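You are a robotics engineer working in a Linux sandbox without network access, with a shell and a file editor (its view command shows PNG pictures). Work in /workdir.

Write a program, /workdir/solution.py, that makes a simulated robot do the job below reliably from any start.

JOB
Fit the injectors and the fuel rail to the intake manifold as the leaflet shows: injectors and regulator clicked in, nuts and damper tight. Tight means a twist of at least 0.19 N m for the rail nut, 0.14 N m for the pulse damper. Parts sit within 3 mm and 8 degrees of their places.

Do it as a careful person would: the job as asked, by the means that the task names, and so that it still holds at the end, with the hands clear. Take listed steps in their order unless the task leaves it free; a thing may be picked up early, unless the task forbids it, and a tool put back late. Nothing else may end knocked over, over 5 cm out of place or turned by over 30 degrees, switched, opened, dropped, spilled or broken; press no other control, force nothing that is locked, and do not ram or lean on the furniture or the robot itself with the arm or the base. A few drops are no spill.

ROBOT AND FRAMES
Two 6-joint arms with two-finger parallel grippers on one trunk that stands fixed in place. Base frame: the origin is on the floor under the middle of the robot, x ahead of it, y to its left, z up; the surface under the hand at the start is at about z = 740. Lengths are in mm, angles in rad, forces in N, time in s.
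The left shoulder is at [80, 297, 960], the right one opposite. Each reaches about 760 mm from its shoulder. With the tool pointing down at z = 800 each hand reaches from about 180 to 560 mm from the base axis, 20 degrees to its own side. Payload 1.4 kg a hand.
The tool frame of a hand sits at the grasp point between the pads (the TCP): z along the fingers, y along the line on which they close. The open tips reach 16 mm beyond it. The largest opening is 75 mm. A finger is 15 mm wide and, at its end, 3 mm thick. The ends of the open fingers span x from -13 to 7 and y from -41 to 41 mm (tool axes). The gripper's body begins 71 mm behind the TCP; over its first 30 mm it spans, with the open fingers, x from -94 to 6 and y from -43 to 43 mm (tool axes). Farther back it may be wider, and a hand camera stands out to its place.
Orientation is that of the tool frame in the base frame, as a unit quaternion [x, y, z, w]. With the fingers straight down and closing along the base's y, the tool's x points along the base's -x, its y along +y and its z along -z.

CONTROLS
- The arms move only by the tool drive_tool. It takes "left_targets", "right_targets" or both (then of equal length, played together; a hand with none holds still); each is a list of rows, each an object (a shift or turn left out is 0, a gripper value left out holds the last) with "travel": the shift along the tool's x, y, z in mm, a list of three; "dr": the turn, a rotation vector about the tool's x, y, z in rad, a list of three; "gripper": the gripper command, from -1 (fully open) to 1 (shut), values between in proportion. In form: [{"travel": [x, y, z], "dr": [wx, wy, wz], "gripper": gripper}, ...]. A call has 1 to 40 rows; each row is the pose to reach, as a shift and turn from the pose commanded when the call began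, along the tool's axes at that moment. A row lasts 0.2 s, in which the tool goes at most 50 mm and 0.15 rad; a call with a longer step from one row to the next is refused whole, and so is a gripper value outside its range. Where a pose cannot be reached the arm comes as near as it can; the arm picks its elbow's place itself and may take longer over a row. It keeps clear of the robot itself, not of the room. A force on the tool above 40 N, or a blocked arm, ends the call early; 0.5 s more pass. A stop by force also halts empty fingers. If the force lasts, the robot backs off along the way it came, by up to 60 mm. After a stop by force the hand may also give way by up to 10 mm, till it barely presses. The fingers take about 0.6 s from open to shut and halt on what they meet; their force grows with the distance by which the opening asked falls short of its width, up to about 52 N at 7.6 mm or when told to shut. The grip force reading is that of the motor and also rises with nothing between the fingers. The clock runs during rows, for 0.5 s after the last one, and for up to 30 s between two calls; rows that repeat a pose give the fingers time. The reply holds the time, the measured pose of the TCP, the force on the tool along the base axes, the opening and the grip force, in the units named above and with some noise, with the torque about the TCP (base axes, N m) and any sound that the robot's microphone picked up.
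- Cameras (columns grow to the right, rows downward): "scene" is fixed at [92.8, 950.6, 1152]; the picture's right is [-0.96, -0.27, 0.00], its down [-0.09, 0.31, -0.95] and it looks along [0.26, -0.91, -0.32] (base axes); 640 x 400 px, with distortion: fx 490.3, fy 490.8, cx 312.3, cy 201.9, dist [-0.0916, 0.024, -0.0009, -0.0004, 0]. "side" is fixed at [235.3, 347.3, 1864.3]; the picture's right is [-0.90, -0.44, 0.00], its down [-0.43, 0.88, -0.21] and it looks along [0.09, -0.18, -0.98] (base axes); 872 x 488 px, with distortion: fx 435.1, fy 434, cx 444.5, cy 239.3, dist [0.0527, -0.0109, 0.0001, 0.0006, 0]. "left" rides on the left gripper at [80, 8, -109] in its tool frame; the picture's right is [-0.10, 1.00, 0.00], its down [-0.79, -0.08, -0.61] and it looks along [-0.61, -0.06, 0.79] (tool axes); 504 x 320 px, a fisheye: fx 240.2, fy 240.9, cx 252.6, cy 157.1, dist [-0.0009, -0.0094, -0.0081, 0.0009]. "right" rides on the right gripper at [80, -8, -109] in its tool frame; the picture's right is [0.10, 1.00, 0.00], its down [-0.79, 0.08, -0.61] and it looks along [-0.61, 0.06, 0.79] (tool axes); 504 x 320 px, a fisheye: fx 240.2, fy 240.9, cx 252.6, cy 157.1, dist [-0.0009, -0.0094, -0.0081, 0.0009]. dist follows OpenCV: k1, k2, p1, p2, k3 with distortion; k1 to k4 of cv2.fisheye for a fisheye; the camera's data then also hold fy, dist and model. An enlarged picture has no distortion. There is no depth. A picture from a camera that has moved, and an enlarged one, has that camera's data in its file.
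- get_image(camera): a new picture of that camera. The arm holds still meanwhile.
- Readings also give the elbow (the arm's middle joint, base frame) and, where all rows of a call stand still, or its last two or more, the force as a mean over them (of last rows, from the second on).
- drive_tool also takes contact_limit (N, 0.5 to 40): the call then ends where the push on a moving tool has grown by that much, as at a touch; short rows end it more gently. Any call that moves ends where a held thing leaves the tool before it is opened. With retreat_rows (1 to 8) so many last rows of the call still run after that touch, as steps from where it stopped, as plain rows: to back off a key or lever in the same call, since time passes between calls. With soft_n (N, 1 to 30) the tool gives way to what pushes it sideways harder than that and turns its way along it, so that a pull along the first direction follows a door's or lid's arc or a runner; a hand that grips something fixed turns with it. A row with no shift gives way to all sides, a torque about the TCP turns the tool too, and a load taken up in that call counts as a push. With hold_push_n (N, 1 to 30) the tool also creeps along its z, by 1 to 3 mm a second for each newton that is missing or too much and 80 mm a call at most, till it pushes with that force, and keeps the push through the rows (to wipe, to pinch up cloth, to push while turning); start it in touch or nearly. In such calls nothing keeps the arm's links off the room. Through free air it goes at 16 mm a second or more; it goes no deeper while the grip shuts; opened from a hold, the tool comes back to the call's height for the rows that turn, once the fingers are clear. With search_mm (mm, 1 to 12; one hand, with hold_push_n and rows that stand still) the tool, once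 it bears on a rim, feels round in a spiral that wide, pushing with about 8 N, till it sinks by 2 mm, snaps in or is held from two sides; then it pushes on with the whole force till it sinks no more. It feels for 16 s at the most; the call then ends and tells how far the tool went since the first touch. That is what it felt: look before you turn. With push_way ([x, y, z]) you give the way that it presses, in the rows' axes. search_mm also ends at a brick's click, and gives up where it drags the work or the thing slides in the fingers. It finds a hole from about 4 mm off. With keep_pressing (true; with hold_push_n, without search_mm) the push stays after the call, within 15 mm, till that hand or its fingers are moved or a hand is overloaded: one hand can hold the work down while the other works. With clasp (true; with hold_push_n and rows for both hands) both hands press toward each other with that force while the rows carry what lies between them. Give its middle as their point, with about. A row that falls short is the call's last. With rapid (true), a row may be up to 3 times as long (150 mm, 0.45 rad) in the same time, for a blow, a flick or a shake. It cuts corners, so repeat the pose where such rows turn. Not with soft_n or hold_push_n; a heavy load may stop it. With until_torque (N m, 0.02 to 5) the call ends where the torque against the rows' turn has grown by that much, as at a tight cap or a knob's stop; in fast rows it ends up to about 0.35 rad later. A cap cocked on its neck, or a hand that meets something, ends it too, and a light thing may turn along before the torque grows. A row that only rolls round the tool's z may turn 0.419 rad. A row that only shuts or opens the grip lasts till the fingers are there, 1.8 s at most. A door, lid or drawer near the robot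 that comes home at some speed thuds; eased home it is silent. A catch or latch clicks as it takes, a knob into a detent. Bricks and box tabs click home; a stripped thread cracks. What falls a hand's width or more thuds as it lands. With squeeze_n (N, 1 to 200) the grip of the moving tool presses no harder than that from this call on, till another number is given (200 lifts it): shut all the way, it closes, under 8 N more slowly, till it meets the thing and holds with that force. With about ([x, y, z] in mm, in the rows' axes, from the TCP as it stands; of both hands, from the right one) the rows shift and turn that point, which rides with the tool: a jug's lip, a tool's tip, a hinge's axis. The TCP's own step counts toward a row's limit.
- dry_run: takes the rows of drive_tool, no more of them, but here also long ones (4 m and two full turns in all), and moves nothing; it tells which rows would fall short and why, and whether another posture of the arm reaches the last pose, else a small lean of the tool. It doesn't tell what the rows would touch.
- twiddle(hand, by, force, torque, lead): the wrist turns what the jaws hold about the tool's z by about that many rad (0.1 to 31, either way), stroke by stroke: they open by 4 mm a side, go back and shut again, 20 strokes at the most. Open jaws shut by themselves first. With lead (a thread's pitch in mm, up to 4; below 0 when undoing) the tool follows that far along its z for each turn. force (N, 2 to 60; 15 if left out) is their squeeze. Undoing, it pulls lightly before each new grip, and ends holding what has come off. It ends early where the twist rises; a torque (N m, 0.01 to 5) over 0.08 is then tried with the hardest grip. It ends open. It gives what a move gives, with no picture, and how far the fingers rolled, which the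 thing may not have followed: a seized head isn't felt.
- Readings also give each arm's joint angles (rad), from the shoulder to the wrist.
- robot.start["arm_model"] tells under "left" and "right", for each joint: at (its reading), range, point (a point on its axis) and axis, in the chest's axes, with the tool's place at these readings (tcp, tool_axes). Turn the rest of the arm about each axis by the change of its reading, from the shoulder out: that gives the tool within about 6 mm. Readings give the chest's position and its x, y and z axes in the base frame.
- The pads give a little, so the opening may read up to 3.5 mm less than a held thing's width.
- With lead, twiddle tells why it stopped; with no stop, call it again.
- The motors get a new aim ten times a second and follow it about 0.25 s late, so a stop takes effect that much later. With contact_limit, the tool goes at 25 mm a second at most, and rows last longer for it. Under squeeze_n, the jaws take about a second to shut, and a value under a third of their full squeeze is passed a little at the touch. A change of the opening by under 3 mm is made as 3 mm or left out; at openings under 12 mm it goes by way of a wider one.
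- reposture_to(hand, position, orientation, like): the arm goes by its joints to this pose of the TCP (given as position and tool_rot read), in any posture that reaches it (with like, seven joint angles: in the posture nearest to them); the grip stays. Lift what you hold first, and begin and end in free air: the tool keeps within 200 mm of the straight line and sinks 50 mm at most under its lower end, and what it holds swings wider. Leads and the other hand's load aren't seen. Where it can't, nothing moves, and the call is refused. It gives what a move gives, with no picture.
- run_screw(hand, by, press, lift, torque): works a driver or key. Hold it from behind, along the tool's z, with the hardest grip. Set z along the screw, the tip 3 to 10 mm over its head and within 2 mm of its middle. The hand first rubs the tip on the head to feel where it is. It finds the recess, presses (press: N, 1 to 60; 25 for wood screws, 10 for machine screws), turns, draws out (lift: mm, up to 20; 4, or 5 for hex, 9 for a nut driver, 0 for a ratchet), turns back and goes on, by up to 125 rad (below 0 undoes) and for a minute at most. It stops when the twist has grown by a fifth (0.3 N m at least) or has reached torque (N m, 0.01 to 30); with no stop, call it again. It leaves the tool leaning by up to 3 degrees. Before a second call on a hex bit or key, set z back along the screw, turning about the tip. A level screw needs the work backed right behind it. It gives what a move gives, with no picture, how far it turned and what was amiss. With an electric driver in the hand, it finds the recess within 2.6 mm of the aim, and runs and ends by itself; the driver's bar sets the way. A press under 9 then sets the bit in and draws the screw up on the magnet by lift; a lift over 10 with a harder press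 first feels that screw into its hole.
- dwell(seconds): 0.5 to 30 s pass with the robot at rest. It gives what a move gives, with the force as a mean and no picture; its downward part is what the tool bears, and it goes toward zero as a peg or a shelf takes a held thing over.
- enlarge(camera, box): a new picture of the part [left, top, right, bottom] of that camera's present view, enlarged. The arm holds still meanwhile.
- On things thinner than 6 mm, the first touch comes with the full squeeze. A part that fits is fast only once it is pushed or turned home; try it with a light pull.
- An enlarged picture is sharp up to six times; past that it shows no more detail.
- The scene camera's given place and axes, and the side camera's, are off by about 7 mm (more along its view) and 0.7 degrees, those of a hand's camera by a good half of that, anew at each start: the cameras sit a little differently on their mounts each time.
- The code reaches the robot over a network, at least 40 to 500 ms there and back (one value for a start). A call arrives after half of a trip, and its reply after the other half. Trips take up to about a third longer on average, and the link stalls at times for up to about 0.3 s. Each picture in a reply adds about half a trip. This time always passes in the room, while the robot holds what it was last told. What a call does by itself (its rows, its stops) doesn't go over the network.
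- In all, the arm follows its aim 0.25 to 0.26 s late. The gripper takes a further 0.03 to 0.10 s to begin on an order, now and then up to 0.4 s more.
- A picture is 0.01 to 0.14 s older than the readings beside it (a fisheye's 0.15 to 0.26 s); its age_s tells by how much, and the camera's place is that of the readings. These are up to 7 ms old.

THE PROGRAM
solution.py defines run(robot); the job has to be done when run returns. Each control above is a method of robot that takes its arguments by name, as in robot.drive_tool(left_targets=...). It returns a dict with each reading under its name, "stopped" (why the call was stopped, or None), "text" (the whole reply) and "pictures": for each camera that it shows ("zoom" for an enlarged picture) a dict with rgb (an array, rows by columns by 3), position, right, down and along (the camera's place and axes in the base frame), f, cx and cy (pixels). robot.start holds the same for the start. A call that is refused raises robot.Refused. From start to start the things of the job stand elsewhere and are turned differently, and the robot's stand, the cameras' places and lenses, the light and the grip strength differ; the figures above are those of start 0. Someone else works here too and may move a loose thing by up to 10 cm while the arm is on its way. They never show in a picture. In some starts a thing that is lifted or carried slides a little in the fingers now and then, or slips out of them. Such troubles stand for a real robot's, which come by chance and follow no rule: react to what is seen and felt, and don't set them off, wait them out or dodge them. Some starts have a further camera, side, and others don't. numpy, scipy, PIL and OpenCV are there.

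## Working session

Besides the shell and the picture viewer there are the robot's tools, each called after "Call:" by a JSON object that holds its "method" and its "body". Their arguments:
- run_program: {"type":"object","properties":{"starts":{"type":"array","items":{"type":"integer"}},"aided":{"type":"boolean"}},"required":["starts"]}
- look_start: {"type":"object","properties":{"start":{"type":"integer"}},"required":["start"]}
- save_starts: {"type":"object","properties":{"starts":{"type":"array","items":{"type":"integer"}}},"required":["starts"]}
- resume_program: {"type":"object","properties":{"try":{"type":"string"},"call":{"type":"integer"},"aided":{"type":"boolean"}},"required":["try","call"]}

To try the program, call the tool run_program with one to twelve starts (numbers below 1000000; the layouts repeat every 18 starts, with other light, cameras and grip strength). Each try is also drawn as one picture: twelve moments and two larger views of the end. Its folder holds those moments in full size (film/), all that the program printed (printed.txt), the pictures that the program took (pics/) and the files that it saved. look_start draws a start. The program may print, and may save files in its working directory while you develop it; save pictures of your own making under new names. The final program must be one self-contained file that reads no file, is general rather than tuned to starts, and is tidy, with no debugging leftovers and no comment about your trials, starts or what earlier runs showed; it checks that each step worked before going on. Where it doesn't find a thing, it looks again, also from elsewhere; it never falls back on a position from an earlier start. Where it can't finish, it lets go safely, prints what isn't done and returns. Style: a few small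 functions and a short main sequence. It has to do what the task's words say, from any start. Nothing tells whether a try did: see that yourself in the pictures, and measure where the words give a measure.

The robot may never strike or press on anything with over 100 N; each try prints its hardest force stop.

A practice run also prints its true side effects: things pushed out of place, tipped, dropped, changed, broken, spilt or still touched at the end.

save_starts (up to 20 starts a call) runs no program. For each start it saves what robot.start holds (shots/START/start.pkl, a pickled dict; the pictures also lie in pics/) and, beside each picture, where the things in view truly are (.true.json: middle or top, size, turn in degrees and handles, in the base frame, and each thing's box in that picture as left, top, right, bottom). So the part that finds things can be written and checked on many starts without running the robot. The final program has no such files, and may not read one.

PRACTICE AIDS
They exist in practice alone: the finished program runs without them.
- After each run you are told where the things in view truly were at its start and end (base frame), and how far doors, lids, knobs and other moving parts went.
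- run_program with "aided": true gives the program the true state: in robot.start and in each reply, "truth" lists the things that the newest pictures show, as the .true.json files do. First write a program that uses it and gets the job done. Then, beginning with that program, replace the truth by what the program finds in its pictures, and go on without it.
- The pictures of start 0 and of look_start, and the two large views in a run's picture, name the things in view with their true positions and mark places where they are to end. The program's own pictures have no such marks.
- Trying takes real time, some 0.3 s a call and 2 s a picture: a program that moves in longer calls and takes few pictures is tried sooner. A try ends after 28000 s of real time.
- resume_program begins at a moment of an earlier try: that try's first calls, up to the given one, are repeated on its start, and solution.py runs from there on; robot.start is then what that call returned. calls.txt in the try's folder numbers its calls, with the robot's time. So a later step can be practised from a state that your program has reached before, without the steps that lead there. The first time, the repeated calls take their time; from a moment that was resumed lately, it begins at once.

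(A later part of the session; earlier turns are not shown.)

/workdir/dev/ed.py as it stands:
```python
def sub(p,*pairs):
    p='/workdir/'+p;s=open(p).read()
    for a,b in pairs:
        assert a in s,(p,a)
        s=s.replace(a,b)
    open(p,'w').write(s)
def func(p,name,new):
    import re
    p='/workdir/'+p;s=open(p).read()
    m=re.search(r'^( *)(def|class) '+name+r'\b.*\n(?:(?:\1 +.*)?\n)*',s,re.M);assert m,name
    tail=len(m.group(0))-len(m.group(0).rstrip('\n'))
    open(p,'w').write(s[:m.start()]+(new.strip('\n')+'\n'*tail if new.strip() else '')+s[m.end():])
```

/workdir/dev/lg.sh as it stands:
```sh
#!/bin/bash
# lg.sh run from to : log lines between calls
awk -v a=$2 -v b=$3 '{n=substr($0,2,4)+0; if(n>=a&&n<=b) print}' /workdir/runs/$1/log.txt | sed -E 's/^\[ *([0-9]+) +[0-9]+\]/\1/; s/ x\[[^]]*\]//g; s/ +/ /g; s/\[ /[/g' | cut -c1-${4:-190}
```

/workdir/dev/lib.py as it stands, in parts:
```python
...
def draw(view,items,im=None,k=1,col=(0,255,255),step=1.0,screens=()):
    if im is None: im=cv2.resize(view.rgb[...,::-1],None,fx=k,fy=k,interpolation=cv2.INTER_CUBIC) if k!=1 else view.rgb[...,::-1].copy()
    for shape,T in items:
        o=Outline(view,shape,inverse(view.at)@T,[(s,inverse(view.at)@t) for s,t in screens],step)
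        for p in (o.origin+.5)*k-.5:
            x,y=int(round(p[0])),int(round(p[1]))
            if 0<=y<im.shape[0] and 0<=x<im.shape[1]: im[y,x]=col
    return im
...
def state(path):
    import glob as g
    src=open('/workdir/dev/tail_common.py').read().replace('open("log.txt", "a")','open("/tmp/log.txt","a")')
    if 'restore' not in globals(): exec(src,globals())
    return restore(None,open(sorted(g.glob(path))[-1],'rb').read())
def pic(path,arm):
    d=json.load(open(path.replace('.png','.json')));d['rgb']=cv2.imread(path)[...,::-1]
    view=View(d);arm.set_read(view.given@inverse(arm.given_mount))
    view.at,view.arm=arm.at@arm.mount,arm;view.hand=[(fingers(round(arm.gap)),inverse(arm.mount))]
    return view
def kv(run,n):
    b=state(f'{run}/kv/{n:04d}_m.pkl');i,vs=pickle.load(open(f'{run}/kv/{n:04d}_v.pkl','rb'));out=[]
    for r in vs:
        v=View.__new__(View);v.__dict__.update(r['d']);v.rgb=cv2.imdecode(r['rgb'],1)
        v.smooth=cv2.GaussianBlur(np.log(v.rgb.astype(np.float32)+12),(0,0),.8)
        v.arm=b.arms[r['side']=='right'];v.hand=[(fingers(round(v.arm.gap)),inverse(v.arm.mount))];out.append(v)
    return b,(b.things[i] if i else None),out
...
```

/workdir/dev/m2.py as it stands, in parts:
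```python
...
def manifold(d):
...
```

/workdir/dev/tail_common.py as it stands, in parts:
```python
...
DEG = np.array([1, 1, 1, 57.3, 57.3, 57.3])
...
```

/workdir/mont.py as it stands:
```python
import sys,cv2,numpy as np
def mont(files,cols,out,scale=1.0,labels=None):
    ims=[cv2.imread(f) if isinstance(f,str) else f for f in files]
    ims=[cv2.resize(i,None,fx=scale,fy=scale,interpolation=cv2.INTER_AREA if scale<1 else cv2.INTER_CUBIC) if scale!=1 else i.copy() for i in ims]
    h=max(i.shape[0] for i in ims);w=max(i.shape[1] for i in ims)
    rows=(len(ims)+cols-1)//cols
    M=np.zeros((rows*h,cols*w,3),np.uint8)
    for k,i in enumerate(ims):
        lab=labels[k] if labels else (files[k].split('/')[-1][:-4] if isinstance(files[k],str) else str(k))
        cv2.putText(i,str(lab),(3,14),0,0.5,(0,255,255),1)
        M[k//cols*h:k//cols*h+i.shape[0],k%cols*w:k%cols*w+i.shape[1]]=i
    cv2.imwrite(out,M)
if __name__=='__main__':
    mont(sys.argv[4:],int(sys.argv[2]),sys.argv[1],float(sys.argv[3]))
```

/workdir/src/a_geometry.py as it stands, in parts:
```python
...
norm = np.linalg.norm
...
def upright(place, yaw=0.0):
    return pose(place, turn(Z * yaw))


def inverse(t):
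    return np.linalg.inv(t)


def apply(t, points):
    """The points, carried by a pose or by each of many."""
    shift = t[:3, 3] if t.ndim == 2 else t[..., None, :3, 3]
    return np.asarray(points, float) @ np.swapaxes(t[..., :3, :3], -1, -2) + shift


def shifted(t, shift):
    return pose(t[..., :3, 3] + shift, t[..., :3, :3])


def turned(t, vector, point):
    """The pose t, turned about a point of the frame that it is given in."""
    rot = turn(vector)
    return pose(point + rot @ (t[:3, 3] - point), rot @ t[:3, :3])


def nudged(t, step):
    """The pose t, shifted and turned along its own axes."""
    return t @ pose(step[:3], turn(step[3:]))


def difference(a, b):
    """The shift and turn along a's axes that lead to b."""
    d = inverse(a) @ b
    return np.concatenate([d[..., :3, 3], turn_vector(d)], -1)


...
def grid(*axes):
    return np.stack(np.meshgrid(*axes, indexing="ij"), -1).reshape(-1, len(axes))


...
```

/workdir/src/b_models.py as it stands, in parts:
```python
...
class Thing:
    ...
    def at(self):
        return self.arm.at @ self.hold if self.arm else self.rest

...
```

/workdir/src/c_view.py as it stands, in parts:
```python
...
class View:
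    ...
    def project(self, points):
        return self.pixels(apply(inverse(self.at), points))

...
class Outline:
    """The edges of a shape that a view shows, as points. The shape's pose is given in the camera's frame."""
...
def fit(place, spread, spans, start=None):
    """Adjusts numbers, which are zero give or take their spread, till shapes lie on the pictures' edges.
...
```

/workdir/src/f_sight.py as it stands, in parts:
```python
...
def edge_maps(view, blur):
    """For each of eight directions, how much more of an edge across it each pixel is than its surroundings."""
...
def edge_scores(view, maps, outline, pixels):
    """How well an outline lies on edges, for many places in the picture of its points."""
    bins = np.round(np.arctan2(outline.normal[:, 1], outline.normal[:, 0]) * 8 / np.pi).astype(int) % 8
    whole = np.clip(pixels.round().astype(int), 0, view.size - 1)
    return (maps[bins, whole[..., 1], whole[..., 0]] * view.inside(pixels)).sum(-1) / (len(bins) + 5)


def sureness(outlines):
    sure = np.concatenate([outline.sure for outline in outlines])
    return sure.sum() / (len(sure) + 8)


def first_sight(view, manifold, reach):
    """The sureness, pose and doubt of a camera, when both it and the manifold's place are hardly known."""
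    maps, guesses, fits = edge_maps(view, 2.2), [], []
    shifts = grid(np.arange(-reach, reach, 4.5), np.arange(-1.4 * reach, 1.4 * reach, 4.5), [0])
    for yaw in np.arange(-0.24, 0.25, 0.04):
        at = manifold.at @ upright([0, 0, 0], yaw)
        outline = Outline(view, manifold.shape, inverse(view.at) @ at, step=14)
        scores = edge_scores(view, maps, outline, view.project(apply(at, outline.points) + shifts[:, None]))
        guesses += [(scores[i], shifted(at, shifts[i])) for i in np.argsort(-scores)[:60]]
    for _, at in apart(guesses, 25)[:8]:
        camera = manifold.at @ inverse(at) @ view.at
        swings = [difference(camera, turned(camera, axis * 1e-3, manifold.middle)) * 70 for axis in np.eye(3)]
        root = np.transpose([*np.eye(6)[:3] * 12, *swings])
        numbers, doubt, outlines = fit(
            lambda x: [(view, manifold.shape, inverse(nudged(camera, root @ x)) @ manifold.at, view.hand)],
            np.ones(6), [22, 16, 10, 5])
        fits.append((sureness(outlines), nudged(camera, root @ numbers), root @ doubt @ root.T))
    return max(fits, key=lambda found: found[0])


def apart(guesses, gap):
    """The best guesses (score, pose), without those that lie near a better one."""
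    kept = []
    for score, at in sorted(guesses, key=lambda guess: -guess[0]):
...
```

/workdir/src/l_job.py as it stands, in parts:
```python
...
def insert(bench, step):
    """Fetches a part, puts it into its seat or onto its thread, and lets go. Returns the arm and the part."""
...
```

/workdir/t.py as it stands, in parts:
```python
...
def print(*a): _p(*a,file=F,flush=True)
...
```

View /tmp/m.jpg

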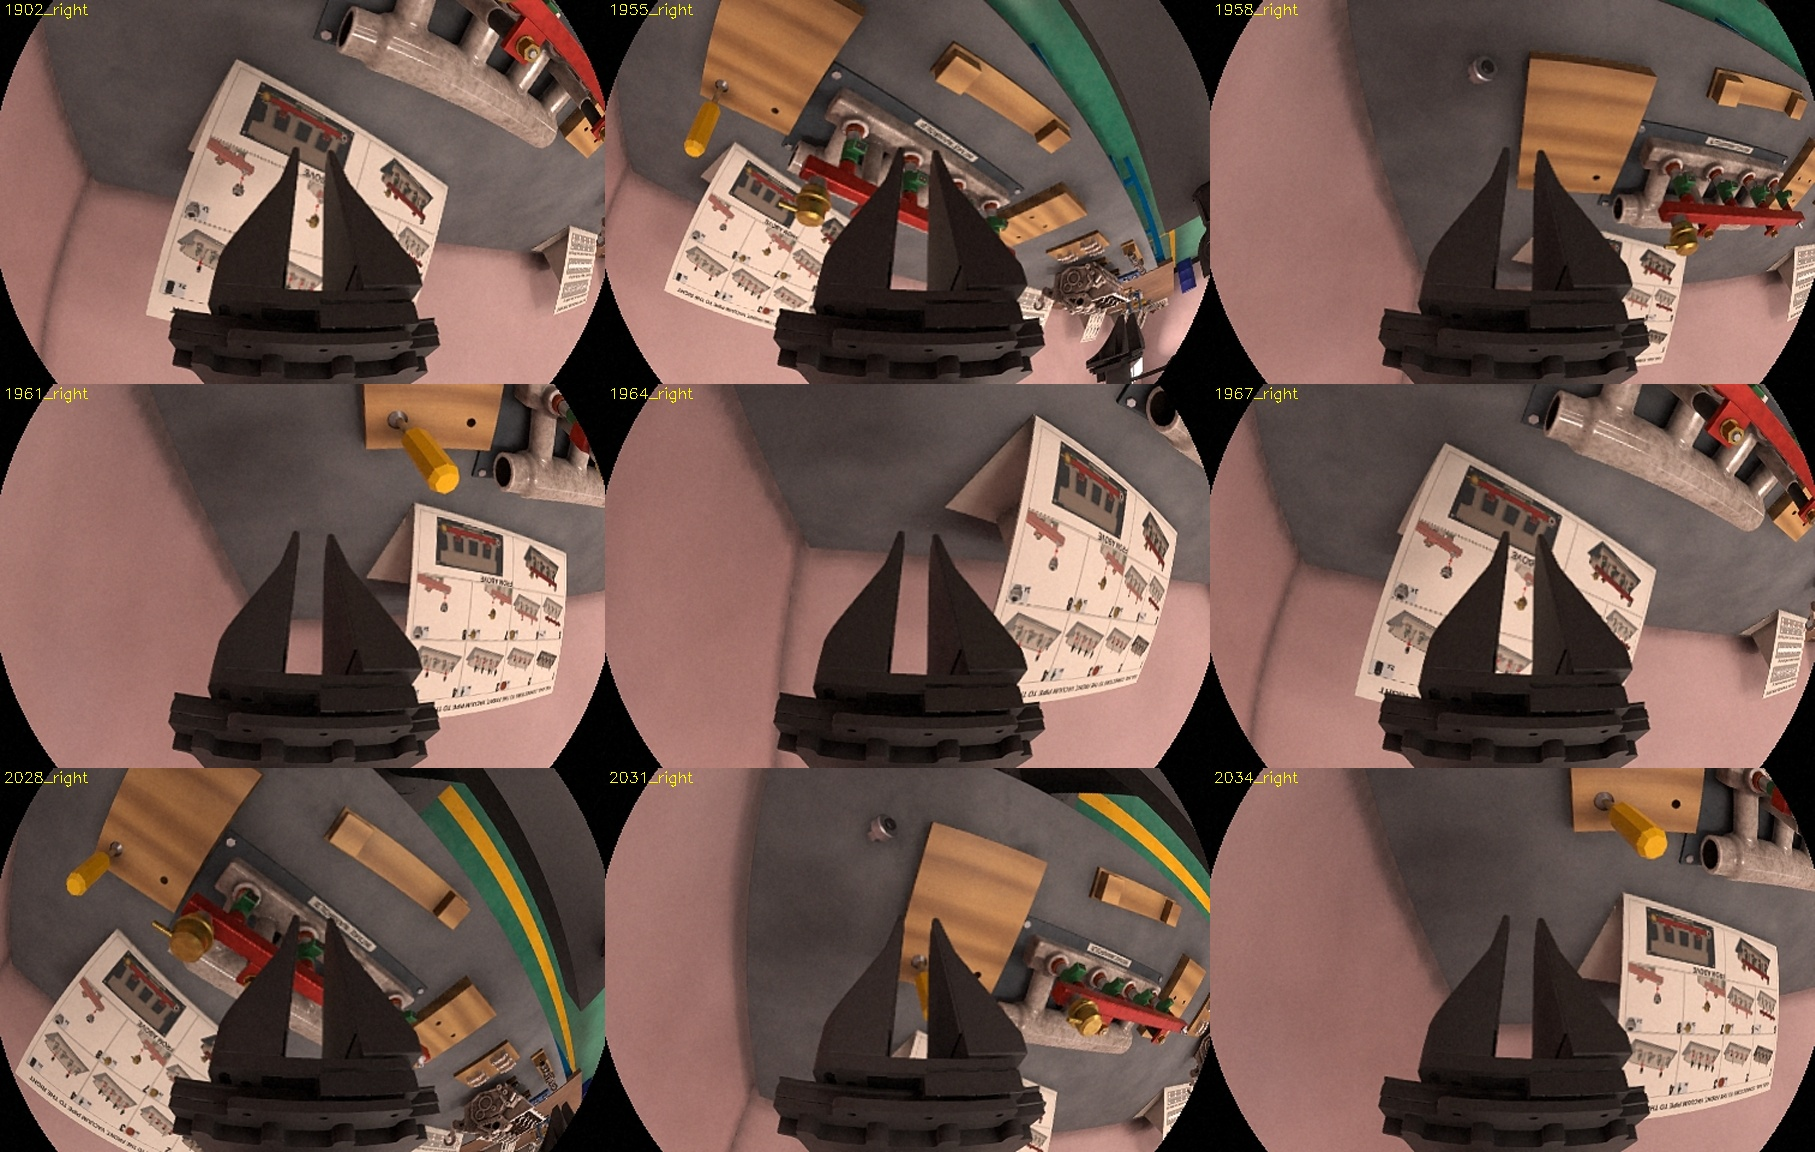

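```bash
cd /workdir && dev/lg.sh 048_start50 0 110 150 | head -20; sed -n '44,72p' runs/048_start50/calls.txt | cut -c1-60 | tr '\n' ';'; ls runs/048_start50/pics | sort -n | head -90 | grep png | tr '\n' ' '
```

```text
21 measure 0.73 0.2s l[-9. -1.5 -0.2] 
25 measure 0.73 0.2s l[0.8 4. -4.1] 
29 measure 0.72 0.2s l[-1.2 -1.8 1. ] 
52 measure 0.41 0.8s r[2.7 4.3 1.9] 
56 measure 0.53 0.3s r[11.2 3.3 -6.5] 
60 measure 0.40 0.7s r[-4.8 -3.9 8.1] 
76 large seal board 0.78 [-1.2 298.7 -1.5] z[0.01 -0. 1. ]
76 large fittings board 0.55 [65.5 -366.2 -9.8] z[-0.09 -0. 1. ]
76 large rail 0.72 [-103.5 -13.2 2.1] z[-0.13 -0. 0.99]
76 large rail rest 0.71 [-104. -13.4 -3.2] z[0.01 0. 1. ]
76 large leaflet 0.57 [295.9 99.7 -9.8] z[-0.04 0.06 1. ]
85 inspect nut driver [625. -386. 837.] 0.41 [138.8 -388.3 23.5] z[-0.09 0.05 0.99]
88 inspect nut driver [469. -343. 822.] 0.18 [-20.8 -318.1 12.4] z[0.03 -0.05 1. ]
94 inspect nut driver [669. -384. 809.] 0.51 [144.8 -385.8 22.1] z[-0.08 0.02 1. ]
97 inspect spacer [468. -341. 770.] 0.58 [-12.4 -378.8 8.8] z[-0.02 -0.03 1. ]
100 inspect spacer [636. -388. 785.] 0.15 [152.2 -383.3 37.8] z[-0.88 -0.47 -0. ]
103 inspect spacer [623. -340. 784.] 0.14 [123.5 -331.3 37.6] z[0.31 -0.95 0. ]
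106 inspect nut [527. -325. 763.] 0.65 [33.1 -316.9 17.2] z[-0.01 0. 1. ]
107 inspect nut [540. -373. 765.] 0.68 [46.2 -363.5 18.8] z[-0.02 0. 1. ]
110 inspect damper [521. -422. 785.] 0.56 [23.3 -419.2 13.6] z[-0.03 0.01 1. ]
44 61.8 s get_image;45 64.7 s drive_tool;46 67.5 s drive_tool;47 68.8 s dwell;48 69.1 s get_image;49 73.5 s drive_tool;50 74.7 s dwell;51 75.0 s get_image;52 75.4 s enlarge;53 79.7 s drive_tool;54 80.9 s dwell;55 81.2 s get_image;56 81.6 s enlarge;57 85.4 s drive_tool;58 86.7 s dwell;59 86.9 s get_image;60 87.3 s enlarge;61 91.2 s drive_tool;62 92.5 s dwell;63 92.7 s get_image;64 95.3 s drive_tool;65 96.6 s dwell;66 96.9 s get_image;67 99.2 s drive_tool;68 100.5 s dwell;69 100.8 s get_image;70 102.5 s drive_tool;71 103.8 s dwell;72 104.1 s get_image;000_left.png 000_right.png 000_scene.png 000_side.png 004_zoom.png 008_zoom.png 013_zoom.png 016_zoom.png 020_left.png 024_left.png 025_zoom.png 029_left.png 030_zoom.png 034_left.png 035_zoom.png 039_left.png 042_left.png 046_left.png 049_left.png 053_left.png 058_right.png 062_right.png 063_zoom.png 067_right.png 068_zoom.png 072_right.png 073_zoom.png 077_right.png 081_right.png 084_right.png 088_right.png 091_right.png 097_zoom.png 100_zoom.png 104_zoom.png 107_zoom.png 111_zoom.png 114_zoom.png 118_zoom.png 121_zoom.png 125_zoom.png 128_zoom.png 129_zoom.png 133_zoom.png 136_zoom.png 
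```

```bash
cd /workdir && cat > /tmp/t1.py <<'E'
import sys;sys.path.insert(0,'dev')
from lib import *
b,_,vs=kv('runs/048_start50',52)
arm=b.arms[1];print(arm.error[:6],np.degrees(arm.error[6:12]),b.manifold.at[:3,3])
arm.error[:]=0;arm.wander[:]=0
ims=[]
for f in ('058','062','067','072'):
    v=pic(f'runs/048_start50/pics/{f}_right.png',arm)
    import time;t=time.time()
    r=first_sight(v,b.manifold,70)
    print(f,round(r[0],2),(difference(v.at,r[1])*DEG).round(1),time.time()-t)
    im=draw(v,[(b.manifold.shape,b.manifold.at)],k=2,col=(0,0,255),step=2)
    v.at=r[1];im=draw(v,[(b.manifold.shape,b.manifold.at)],im=im,k=2,step=1);cv2.imwrite(f'/tmp/f{f}.png',im);ims.append(f'/tmp/f{f}.png')
E
OMP_NUM_THREADS=1 python3 /tmp/t1.py; python3 mont.py /tmp/m.jpg 2 0.9 /tmp/f058.png /tmp/f062.png /tmp/f067.png /tmp/f072.png
```

```text
[-32.36 -22.61 -19.14   0.    -0.01   0.  ] [ 0.09 -0.35 -0.03 -4.03  1.79 -2.22] [490.68   1.63 740.  ]Traceback (most recent call last):
  File "/tmp/t1.py", line 11, in <module>
    print(f,round(r[0],2),(difference(v.at,r[1])*DEG).round(1),time.time()-t)
                                                 ^^^
NameError: name 'DEG' is not defined
[ WARN:0@0.006] global loadsave.cpp:275 findDecoder imread_('/tmp/f058.png'): can't open/read file: check file path/integrity
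[ WARN:0@0.006] global loadsave.cpp:275 findDecoder imread_('/tmp/f062.png'): can't open/read file: check file path/integrity
[ WARN:0@0.006] global loadsave.cpp:275 findDecoder imread_('/tmp/f067.png'): can't open/read file: check file path/integrity
[ WARN:0@0.006] global loadsave.cpp:275 findDecoder imread_('/tmp/f072.png'): can't open/read file: check file path/integrity
Traceback (most recent call last):
  File "/workdir/mont.py", line 14, in <module>
    mont(sys.argv[4:],int(sys.argv[2]),sys.argv[1],float(sys.argv[3]))
    ~~~~^^^^^^^^^^^^^^^^^^^^^^^^^^^^^^^^^^^^^^^^^^^^^^^^^^^^^^^^^^^^^^
  File "/workdir/mont.py", line 4, in mont
    ims=[cv2.resize(i,None,fx=scale,fy=scale,interpolation=cv2.INTER_AREA if scale<1 else cv2.INTER_CUBIC) if scale!=1 else i.copy() for i in ims]
         ~~~~~~~~~~^^^^^^^^^^^^^^^^^^^^^^^^^^^^^^^^^^^^^^^^^^^^^^^^^^^^^^^^^^^^^^^^^^^^^^^^^^^^^^^^^^^^^^^
cv2.error: OpenCV(4.12.0) /io/opencv/modules/imgproc/src/resize.cpp:4208: error: (-215:Assertion failed) !ssize.empty() in function 'resize'
```

View /tmp/m.jpg

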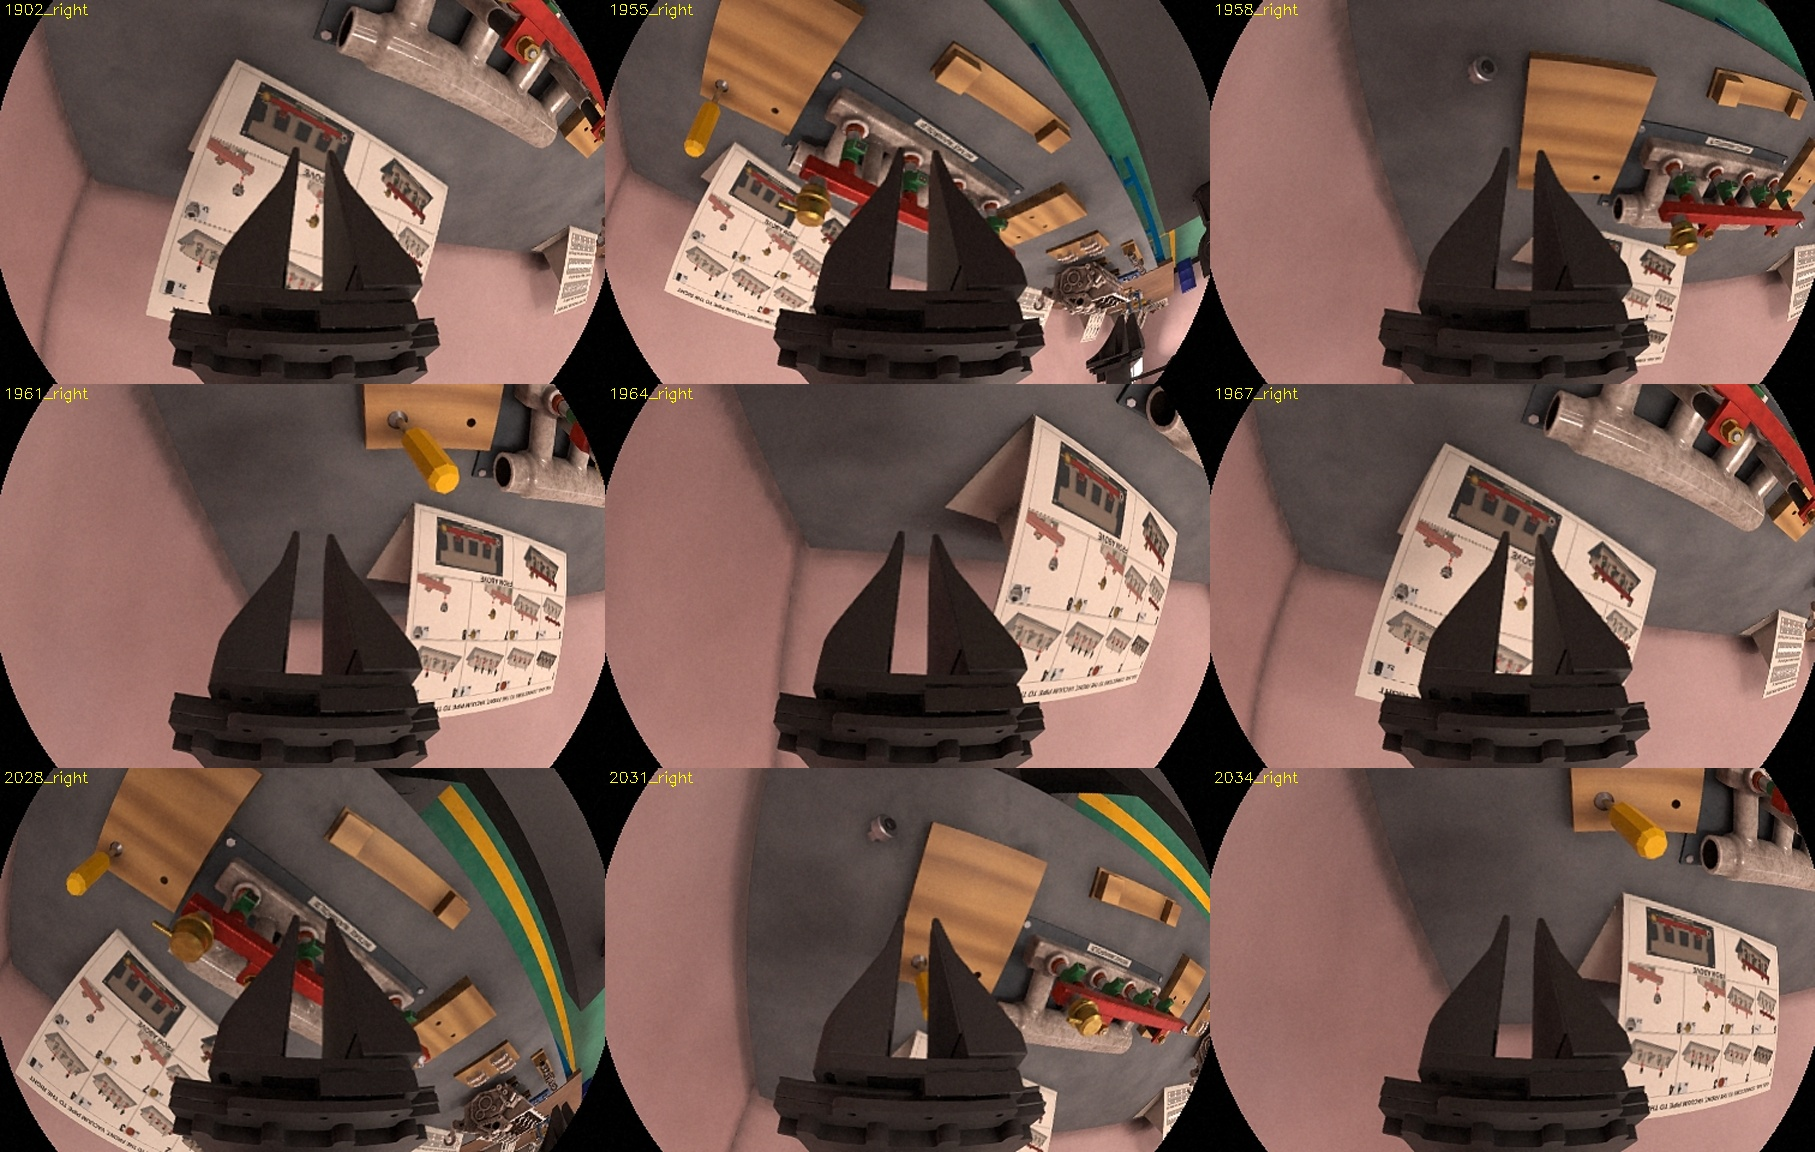

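```bash
cd /workdir && echo "DEG=np.array([1,1,1,57.3,57.3,57.3])" >> dev/lib.py; OMP_NUM_THREADS=1 python3 /tmp/t1.py && python3 mont.py /tmp/m.jpg 2 0.8 /tmp/f058.png /tmp/f062.png /tmp/f067.png /tmp/f072.png
```

```text
[-32.36 -22.61 -19.14   0.    -0.01   0.  ] [ 0.09 -0.35 -0.03 -4.03  1.79 -2.22] [490.68   1.63 740.  ]
058 0.66 [-10.3 -40.2  -7.4  -5.6   0.1  -2.8] 1.598703384399414
062 0.73 [ 1.3 10.1 22.   0.3 -0.2 -3.9] 1.5747404098510742
067 0.69 [-19.4   7.5  13.5   3.1   1.2  -0.5] 1.5468487739562988
072 0.72 [ 1.9  8.7 22.   0.2 -0.2 -3.9] 1.4915401935577393
```

View /tmp/m.jpg

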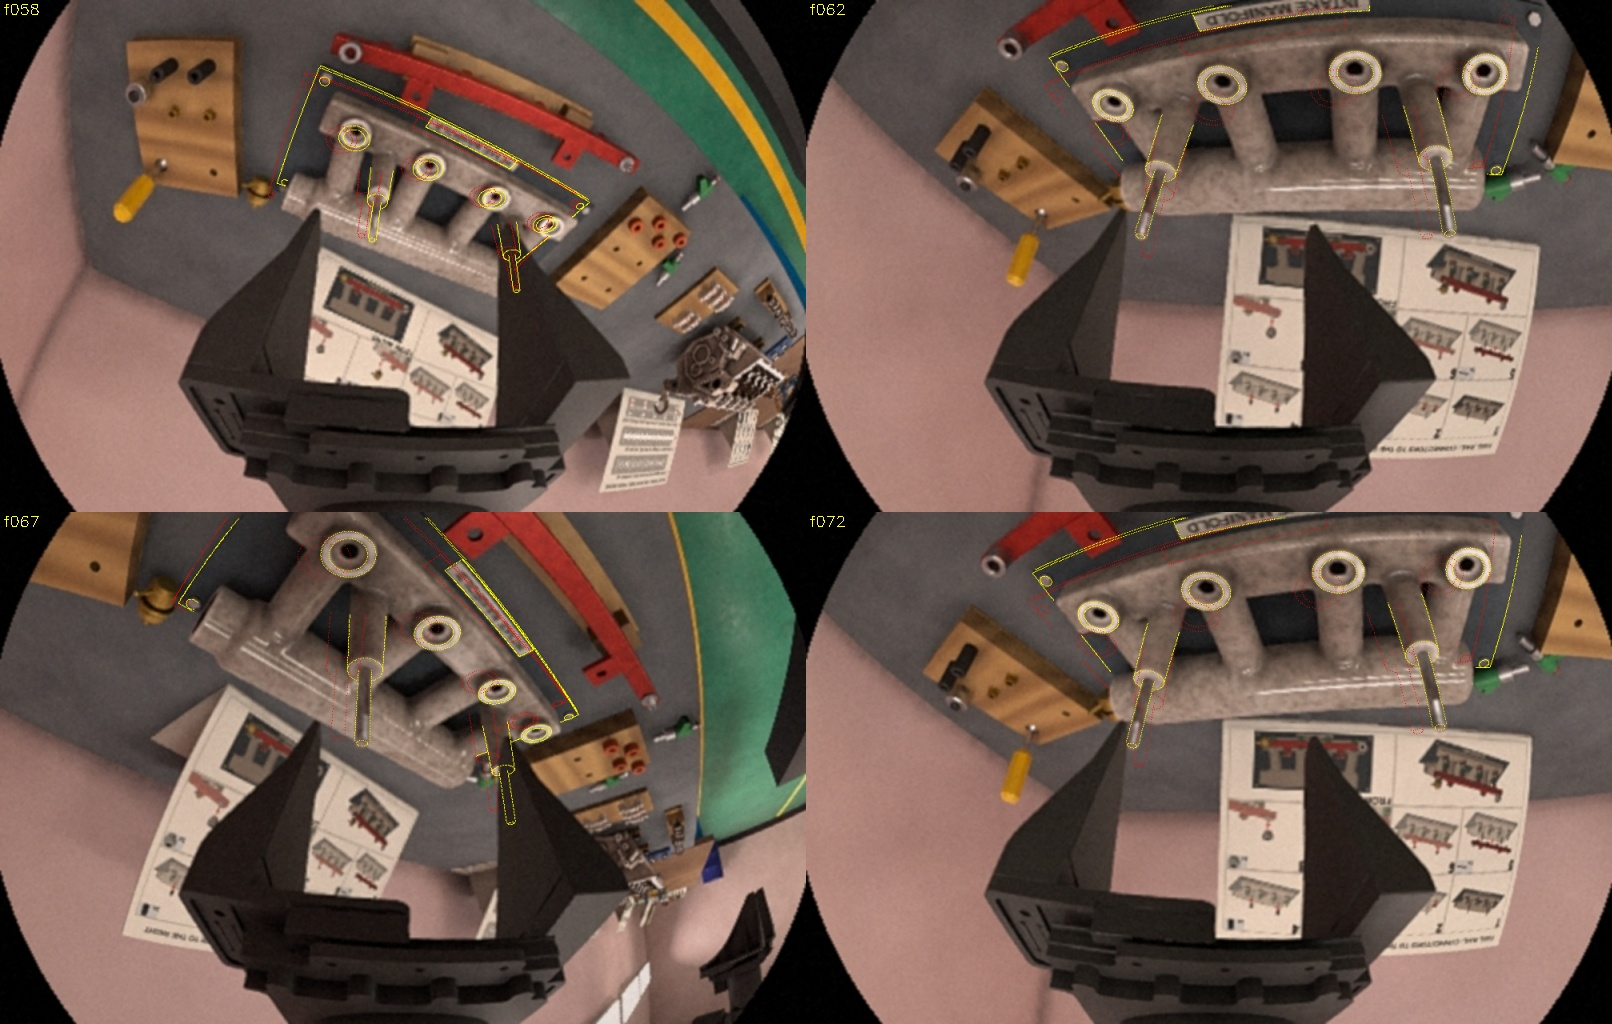

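```bash
cd /workdir && python3 - <<'E'
import sys;sys.path.insert(0,'dev')
from ed import *
func('src/f_sight.py','first_sight','''
def first_sight(view, manifold, reach):
    """The sureness, pose and doubt of a camera, when both it and the manifold's place are hardly known."""
    def fitted(camera, start=None):
        swings = [difference(camera, turned(camera, axis * 1e-3, manifold.middle)) * 70 for axis in np.eye(3)]
        root = np.transpose([*np.eye(6)[:3] * 12, *swings])
        numbers, doubt, outlines = fit(
            lambda x: [(view, manifold.shape, inverse(nudged(camera, root @ x)) @ manifold.at, view.hand)],
            np.ones(6), [22, 16, 10, 5, 3], start)
        return sureness(outlines), nudged(camera, root @ numbers), root @ doubt @ root.T

    maps, guesses = edge_maps(view, 2.2), []
    shifts = grid(np.arange(-reach, reach, 4.5), np.arange(-1.4 * reach, 1.4 * reach, 4.5), [0])
    for yaw in np.arange(-0.24, 0.25, 0.04):
        at = manifold.at @ upright([0, 0, 0], yaw)
        outline = Outline(view, manifold.shape, inverse(view.at) @ at, step=14)
        scores = edge_scores(view, maps, outline, view.project(apply(at, outline.points) + shifts[:, None]))
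        guesses += [(scores[i], shifted(at, shifts[i])) for i in np.argsort(-scores)[:60]]
    best = max((fitted(manifold.at @ inverse(at) @ view.at) for _, at in apart(guesses, 25)[:8]), key=lambda one: one[0])
    for start in np.r_[np.eye(6)[2:], -np.eye(6)[2:]] * 1.3:
        best = max(best, fitted(best[1], start), key=lambda one: one[0])
    return best
''')
E
cat > /tmp/t2.py <<'E'
import sys;sys.path.insert(0,'dev')
from lib import *
import time
for run in sys.argv[1:]:
    sts=sorted(glob.glob(run+'/st/*_seal.pkl'))
    if not sts: continue
    b=state(sts[-1]);out=[]
    for arm in b.arms:
        fs=sorted((f for f in glob.glob(f'{run}/pics/*_{arm.side}.png')),key=lambda f:int(os.path.basename(f).split('_')[0]))[1:5]
        arm.wander[:]=0;err=arm.error.copy();arm.gap=75
        for f in fs:
            arm.error=err;good=pic(f,arm).at
            arm.error=err*0;v=pic(f,arm);r=first_sight(v,b.manifold,70);d=difference(good,r[1])
            out.append(f'{r[0]:.2f}/{norm(d[:3]):.0f}')
    print(run,*out,flush=True)
E
ls -d runs/04[4-8]_start* | tr '\n' ' '; (OMP_NUM_THREADS=1 python3 /tmp/t2.py runs/048_start* > /tmp/o1 &  OMP_NUM_THREADS=1 python3 /tmp/t2.py $(ls -d runs/04[0-7]_start* | head -12) > /tmp/o2; wait); cat /tmp/o1 /tmp/o2
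```

```text
runs/044_start20 runs/045_start28 runs/046_start20 runs/047_start20 runs/048_start38 runs/048_start41 runs/048_start48 runs/048_start49 runs/048_start50 runs/048_start51 runs/048_start38 0.70/5 0.70/2 0.75/1 0.70/2 0.72/13 0.77/3 0.73/3 0.76/5
runs/048_start41 0.72/2 0.71/4 0.70/5 0.57/134 0.73/3 0.73/1 0.60/45 0.74/3
runs/048_start48 0.70/1 0.69/2 0.56/37 0.69/2 0.67/4 0.72/2 0.66/2 0.64/1
runs/048_start49 0.67/11 0.72/2 0.70/4 0.72/4 0.71/3 0.72/1 0.73/2 0.72/1
runs/048_start50 0.70/5 0.69/2 0.74/2 0.70/4 0.70/42 0.73/40 0.69/16 0.73/39
runs/048_start51 0.69/2 0.75/2 0.67/2 0.74/2 0.67/3 0.67/1 0.69/3 0.67/1
runs/043_start20 0.68/8 0.69/3 0.73/1 0.69/2 0.72/14 0.77/4 0.71/4 0.76/5
runs/043_start21 0.72/2 0.76/2 0.72/2 0.74/2 0.72/2 0.72/2 0.75/4 0.75/1
runs/043_start22 0.70/2 0.76/2 0.70/1 0.76/4 0.68/8 0.70/2 0.70/3 0.59/58
runs/043_start23 0.71/1 0.69/4 0.62/60 0.57/102 0.74/5 0.73/2 0.68/7 0.75/3
runs/043_start26 0.70/3 0.76/3 0.72/2 0.75/2 0.72/1 0.72/3 0.57/30 0.72/1
runs/043_start28 0.71/6 0.76/3 0.72/1 0.76/2 0.67/5 0.69/4 0.54/42 0.69/4
```

```bash
cd /workdir && for r in runs/04[0-8]_start* runs/03*_start*; do [ -f $r/log.txt ] && echo $(basename $r) $(grep measure $r/log.txt | awk '{n=substr($0,2,4)+0; if(n<75) print}' | sed -E 's/.*measure ([0-9.]+).*/\1/' | head -6); done | awk 'NF>3' | cut -c1-60 | column -c 200; dev/lg.sh 048_start48 1380 1460 170 | tail -32
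```

```text
1389 measure 0.56 1.3s r[2.2 -2. 0.2] l[1.1 -0.2 -0.1] hold[0.4 0.2 0.4 -0.3 1.4 -1.8] [29.4 -90.5 150.6] z[0.02 -0.02 1. ]
1400 measure 0.56 1.3s r[0.7 0. -0.9] l[1.1 0.4 -0. ] hold[0.9 0.2 0.1 0.1 -1.9 -0.6] [27.1 -90.4 148.5] z[0.02 0.03 1. ]
1411 measure 0.54 1.5s r[-1.1 0.8 0.9] l[-0.5 -0.1 0.1] hold[-1.1 -0.1 -0.4 0.4 1.2 0.5] [26.1 -86.9 151.1] z[-0.02 -0.02 1. ]
1420 measure 0.55 1.3s r[-0.2 0.1 -0.1] l[-0.4 -0.1 -0.2] hold[1.1 0.2 0.5 0.2 -1. -0.8] [27.1 -89.7 150.7] z[0. 0.02 1. ]
1431 measure 0.55 1.3s r[-1.1 -0.8 0.6] l[-0.5 0.8 0.8] hold[-0.8 -0.3 -0.4 -0.3 0.1 1.6] [25. -89.5 149. ] z[-0.01 0.01 1. ]
1439 measure 0.53 3.0s r[-0.4 0.4 0.4] l[0.3 0.2 0. ] hold[-1.6 -0.3 -0.9 -0.2 -0.2 1.1] [26.8 -85.3 149.4] z[0.01 0. 1. ]
1448 measure 0.54 2.0s r[1.4 -0.2 -0.8] l[1.3 -0.2 0.2] hold[0.3 -0. 0.1 -0.1 -0.4 0.6] [27.5 -89.3 148.6] z[0.02 0.01 1. ]
1453 TROUBLE the nut does not come to rest over its place <line_up <enter <insert <fit_part <carry_out <work
1458 recovered Nonebash: column: command not found
```

```bash
cd /workdir && dev/lg.sh 048_start48 2080 2300 150 | grep -v "measure" | head -60
```

```text
2085 grip left damper h20 t0.30 [-150.6 -154.9 1. ] z[0. 0. 1.]
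2089 look left damper 0.67 moved [0.6 2.4 1.3] [-150. -152.6 2.3] z[-0. 0.01 1. ]
2096 look left damper 0.68 moved [0.4 -0.2 0.2] [-149.5 -152.9 2.5] z[-0. 0.02 1. ]
2102 gripped l F [-0.3 -0.2 0.6] gap 30.0 [-149.8 -153. 22.2]
2105 hold left 0.65 [-0. -0.2 -1. 0.4 -0. 0. ] gap 30.0
2134 push4 l F [-3. 0.6 0.7] gap 30.0 load [1.1 161.8 149.3] z[-0. -0. 1.]
2173 push4 l F [0.4 0. 3.5] gap 30.0 load [2.7 162. 148.9] z[-0.01 0. 1. ]
2217 push4 l F [2.6 -0.3 5.6] gap 30.0 load [1.4 162.4 149.2] z[0. -0. 1.]
2240 push4 l F [2.9 -0.2 4.9] gap 30.0 load [2. 161.8 149.4] z[-0. 0. 1.]
2290 push4 l F [1.7 -0.2 4.8] gap 30.0 load [2.4 162.4 149. ] z[-0. -0. 1.]
2293 TROUBLE the damper does not go into its seat <enter <insert <fit_part <carry_out <work
2296 recovered None
```

```bash
cd /workdir && for r in runs/04[0-8]_start* runs/03*_start*; do [ -f $r/log.txt ] && echo $(basename $r) $(grep measure $r/log.txt | awk '{n=substr($0,2,4)+0; if(n<75) print}' | sed -E 's/.*measure ([0-9.]+).*/\1/' | head -6); done | awk 'NF>3' | cut -c1-60 | paste - - - ; dev/lg.sh 048_start48 2105 2400 170 | head -60;  dev/lg.sh 048_start48 1320 1380 170
```

```text
043_start20 0.71 0.71 0.71 0.76 0.72 0.75	043_start21 0.76 0.75 0.74 0.75 0.69 0.76	043_start22 0.74 0.72 0.74 0.71 0.72 0.70
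043_start23 0.68 0.73 0.62 0.73 0.58 0.78	043_start26 0.75 0.75 0.74 0.73 0.73 0.76	043_start28 0.74 0.73 0.74 0.69 0.69 0.71
048_start38 0.73 0.73 0.73 0.77 0.73 0.77	048_start41 0.70 0.73 0.65 0.73 0.58 0.52	048_start48 0.69 0.69 0.70 0.70 0.67 0.62
048_start49 0.70 0.70 0.70 0.72 0.73 0.72	048_start50 0.73 0.73 0.72 0.41 0.53 0.40	048_start51 0.72 0.68 0.73 0.68 0.71 0.68
031_start1 0.74 0.73 0.72 0.73 0.69 0.74	032_start1 0.75 0.74 0.73 0.74 0.70 0.74	032_start3 0.72 0.69 0.67 0.73 0.69 0.76
032_start4 0.73 0.72 0.68 0.75 0.77 0.75	032_start6 0.76 0.73 0.75 0.73 0.74 0.72	036_start0 0.74 0.72 0.72 0.72 0.69 0.73
036_start1 0.75 0.74 0.73 0.74 0.70 0.74	036_start10 0.78 0.74 0.75 0.73 0.72 0.74	036_start11 0.74 0.69 0.76 0.76 0.75 0.70
036_start14 0.76 0.77 0.76 0.69 0.57 0.67	036_start3 0.72 0.69 0.66 0.73 0.70 0.76	036_start4 0.73 0.71 0.73 0.76 0.77 0.76
036_start5 0.71 0.72 0.70 0.67 0.70 0.73	036_start6 0.76 0.74 0.75 0.73 0.74 0.73	036_start7 0.72 0.70 0.73 0.76 0.73 0.71
036_start8 0.74 0.74 0.73 0.70 0.71 0.73	036_start9 0.73 0.72 0.71 0.74 0.71 0.74	
2105 hold left 0.65 [-0. -0.2 -1. 0.4 -0. 0. ] gap 30.0
2114 measure 0.58 0.9s l[0.3 -2.5 -0.8] r[0.2 1.2 -1.6] hold[0.6 1.1 -1.2 -0.2 -0.9 -0.1] [3.6 160.1 157.2] z[0. 0.02 1. ]
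2121 measure 0.61 1.0s l[0.4 1.1 -0.2] r[0.5 0.3 -0.5] hold[-0. 0.3 -0.1 0.3 0.2 -0. ] [2.2 163.4 154. ] z[-0.01 -0. 1. ]
2131 measure 0.60 0.9s l[-0.2 -0. 0.2] r[-0.4 0.4 -0.2] hold[-0. -0.1 -0. -0.1 0. 0. ] [1.7 161.7 152.2] z[-0. -0. 1.]
2134 push4 l F [-3. 0.6 0.7] gap 30.0 load [1.1 161.8 149.3] z[-0. -0. 1.]
2145 measure 0.59 1.1s l[-0.3 -0.6 -0. ] r[0.6 -3.3 -1.2] hold[-0.2 -0.6 0.2 -0.7 0.5 0.1] [0.9 161.4 158.4] z[0.01 -0.01 1. ]
2153 measure 0.59 1.0s l[0.2 -0.7 -0.6] r[0.7 -1.1 -0.5] hold[-0.1 -0.3 0.1 -0.2 0.1 0.1] [1.9 160.2 149.9] z[0. 0. 1.]
2164 measure 0.58 1.0s l[0.2 0.8 0.3] r[0.3 -0.5 -0. ] hold[-0.1 0.3 -0.1 0.1 0.2 0.1] [1.5 162.3 149.9] z[0. -0. 1.]
2171 measure 0.60 1.0s l[0.1 0.1 0.2] r[0.2 -0.1 -0.2] hold[0.1 0.1 -0. 0.1 -0.1 0.1] [2.4 162.2 150.9] z[-0. -0. 1.]
2173 push4 l F [0.4 0. 3.5] gap 30.0 load [2.7 162. 148.9] z[-0.01 0. 1. ]
2185 measure 0.60 0.9s l[-0.2 -0.2 0. ] r[-1. 1.4 -1.1] hold[0.2 0.7 -0.4 0.3 -0.4 0.2] [3.8 162.1 158.6] z[-0.01 0. 1. ]
2196 measure 0.59 0.9s l[-0. -0.1 0.2] r[-0.1 -0.3 0.2] hold[0.1 -0.3 0.3 0.1 -0.2 0. ] [0.9 161.5 152.7] z[0. -0. 1.]
2203 measure 0.58 0.9s l[-0.2 -1. -0.3] r[0. 0.6 0.1] hold[0. 0. -0. 0. -0. 0.] [1.3 160.2 149.7] z[0. 0.01 1. ]
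2214 measure 0.59 0.9s l[0.1 0.1 0.3] r[-0.2 -0.6 0.1] hold[-0.1 0.1 -0.1 0. 0.1 0.1] [1.4 161.9 150.3] z[0. -0. 1.]
2217 push4 l F [2.6 -0.3 5.6] gap 30.0 load [1.4 162.4 149.2] z[0. -0. 1.]
2229 measure 0.59 0.9s l[-0.5 -0.1 0. ] r[-0.3 0.9 -0.2] hold[0. 0.2 -0.1 0.1 0. -0. ] [1.6 162.1 158.9] z[0. -0.01 1. ]
2237 measure 0.60 0.9s l[0.2 -0.7 0.3] r[-0.5 -0. 0. ] hold[0. -0.1 0.1 -0.1 -0. -0. ] [1.5 161.7 151.4] z[0. 0. 1.]
2240 push4 l F [2.9 -0.2 4.9] gap 30.0 load [2. 161.8 149.4] z[-0. 0. 1.]
2251 measure 0.59 1.0s l[0.3 1. -0.8] r[0.5 -2.9 -0.5] hold[-0.2 -0.7 0.3 -0.7 0.3 0.2] [1.1 162.5 157.8] z[0.01 0. 1. ]
2262 measure 0.58 1.0s l[0.1 1.4 0.4] r[0.6 -0.3 -0.2] hold[-0.3 0.2 -0.2 0. 0.7 0.1] [3.8 163.6 150.5] z[0. -0.02 1. ]
2269 measure 0.59 0.9s l[-0.1 -1.2 -0.4] r[0.1 -0.7 -0.1] hold[0.1 -0.2 0.1 -0.1 -0.3 0.2] [1.6 160.7 150.1] z[0. 0. 1.]
2280 measure 0.59 1.0s l[0.2 1. 0.6] r[0.1 -0.3 -0.1] hold[0. 0.1 -0. 0.1 -0.1 0.2] [3.1 162.4 151.7] z[-0. -0. 1.]
2288 measure 0.59 1.0s l[0. 0.3 -0.3] r[-0. 0.2 -0. ] hold[0. -0.1 0. -0.1 0. 0.2] [2.5 162. 150.7] z[0. -0. 1.]
2290 push4 l F [1.7 -0.2 4.8] gap 30.0 load [2.4 162.4 149. ] z[-0. -0. 1.]
2293 TROUBLE the damper does not go into its seat <enter <insert <fit_part <carry_out <work
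2296 recovered None
2305 measure 0.62 0.7s l[-0.1 -1.1 0.3] r[0.4 0.1 -0. ] hold[0.3 0.7 -0.2 0.9 -0.6 0.1] [3.6 160.2 159.9] z[-0.02 0. 1. ]
2315 measure 0.62 0.7s l[0.1 0.1 -0.3] r[-0.2 0.3 -0.8] hold[-0.1 0.1 0.1 0.2 0.1 -0. ] [0.7 160.4 151.2] z[0. -0. 1.]
2318 push4 l F [0.8 -0.5 2.4] gap 30.0 load [1.5 159.7 143.4] z[-0.01 0. 1. ]
2319 swing 1.05 False [-0.4 160.2 165.2] Mz 0.05 gap 30.0 z 142.9 true [476.0, 259.0, 900.0] -16.0 0
2320 push-3 l F [-4.4 0.2 -9.5] gap 30.0 load [0.8 159.4 144.2] z[0.01 0. 1. ]
2320 thread True true [476.0, 259.0, 900.0] -16.0 0
2324 strokes left 0.77 ('t0.15', array([-4.97, -8.12]))
2324 strokes right -1.43 ('t1.35', array([-4.97, -6.02]))
2329 measure 0.66 0.3s l[0.8 0.4 -1.7] [0.6 159.7 144.1] z[-0. -0. 1.]
2332 swing 3.14 False [0.3 159.1 163.9] Mz 0.06 gap 30.6 z 144.3 true [476.0, 259.0, 899.0] 165.0 0
2337 swing 3.14 False [0.2 159.8 162.9] Mz 0.08 gap 30.6 z 143.7 true [476.0, 259.0, 898.0] -15.0 0
2342 swing 3.14 False [0.6 160.7 163.3] Mz 0.07 gap 30.6 z 143.1 true [476.0, 259.0, 898.0] 166.0 0
2347 swing 3.14 False [0.3 160. 162.7] Mz 0.05 gap 30.6 z 142.4 true [476.0, 259.0, 897.0] -14.0 0
2352 measure 0.68 0.3s l[-0.1 -0.3 0.5] [0.6 159.9 141.6] z[-0.01 -0. 1. ]
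2355 swing 3.14 False [1.3 161.8 162.6] Mz 0.07 gap 30.6 z 141.8 true [476.0, 259.0, 896.0] 167.0 0
2360 !! drive_tool stopped in row 22 (left hand): the torque grew by the amount asked; the commanded pose is now the measured one {} ['stopped in row 22 (left hand): the 
2360 swing 3.14 True [0.9 160.3 161.7] Mz -0.11 gap 30.6 z 141.2 true [476.0, 259.0, 896.0] 62.0 0
2374 tighten 0.41 0.34 0.70 0.41 30.4 true [476.0, 259.0, 896.0] 43.0 0
2383 measure 0.59 1.1s l[-0.5 -1.4 -0.4] r[-5.3 -2.6 3.6] [0.1 159.6 141.9] z[-0.02 0.01 1. ]
2383 seated True true [476.0, 259.0, 896.0] 43.0 0
2383 FITTED damper 3243s cpu 324s mem 328M
2385 LEFT []
1322 look right nut 0.81 moved [0.2 -0.2 -0.2] [3.1 -278.4 25.5] z[-0. -0.01 1. ]
1326 gripped r F [-0.2 -0.5 0.4] gap 15.2 [3.7 -278.8 35.9]
1329 hold right 0.75 [0.3 -0.3 0.9 0.3 0. 0.3] gap 15.2
1337 measure 0.61 1.4s r[0.6 0.2 -0.3] l[-1.5 0.5 -1.9] hold[1.9 0.2 0.9 0.4 -1.5 -0.5] [26.2 -88.7 159.7] z[0.01 0.02 1. ]
1346 measure 0.54 1.4s r[2.3 1.5 -1.8] l[2.7 1.7 0. ] hold[0.3 0.3 0.2 0.7 0.3 -1.5] [29.2 -87.5 149.1] z[0.02 0. 1. ]
1357 measure 0.56 1.2s r[-0.1 -0.9 0.6] l[0.3 1.2 -0. ] hold[1. 0.3 0.3 0.9 -1.1 -0.5] [28.2 -89.6 152.8] z[-0.02 0.02 1. ]
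1368 measure 0.51 5.0s r[-2.8 1.3 0.6] l[-1.9 0. -0.4] hold[-1.9 -0.4 -1. 0.1 -0.4 1.6] [26.4 -85. 151.5] z[-0.02 0. 1. ]
1378 measure 0.52 1.3s r[0.2 0.5 -0.5] l[0.3 0.5 0.3] hold[0.2 -0.1 0.3 -0.5 1. 0.8] [27.4 -87.9 151.3] z[0.01 -0.02 1. ]
```

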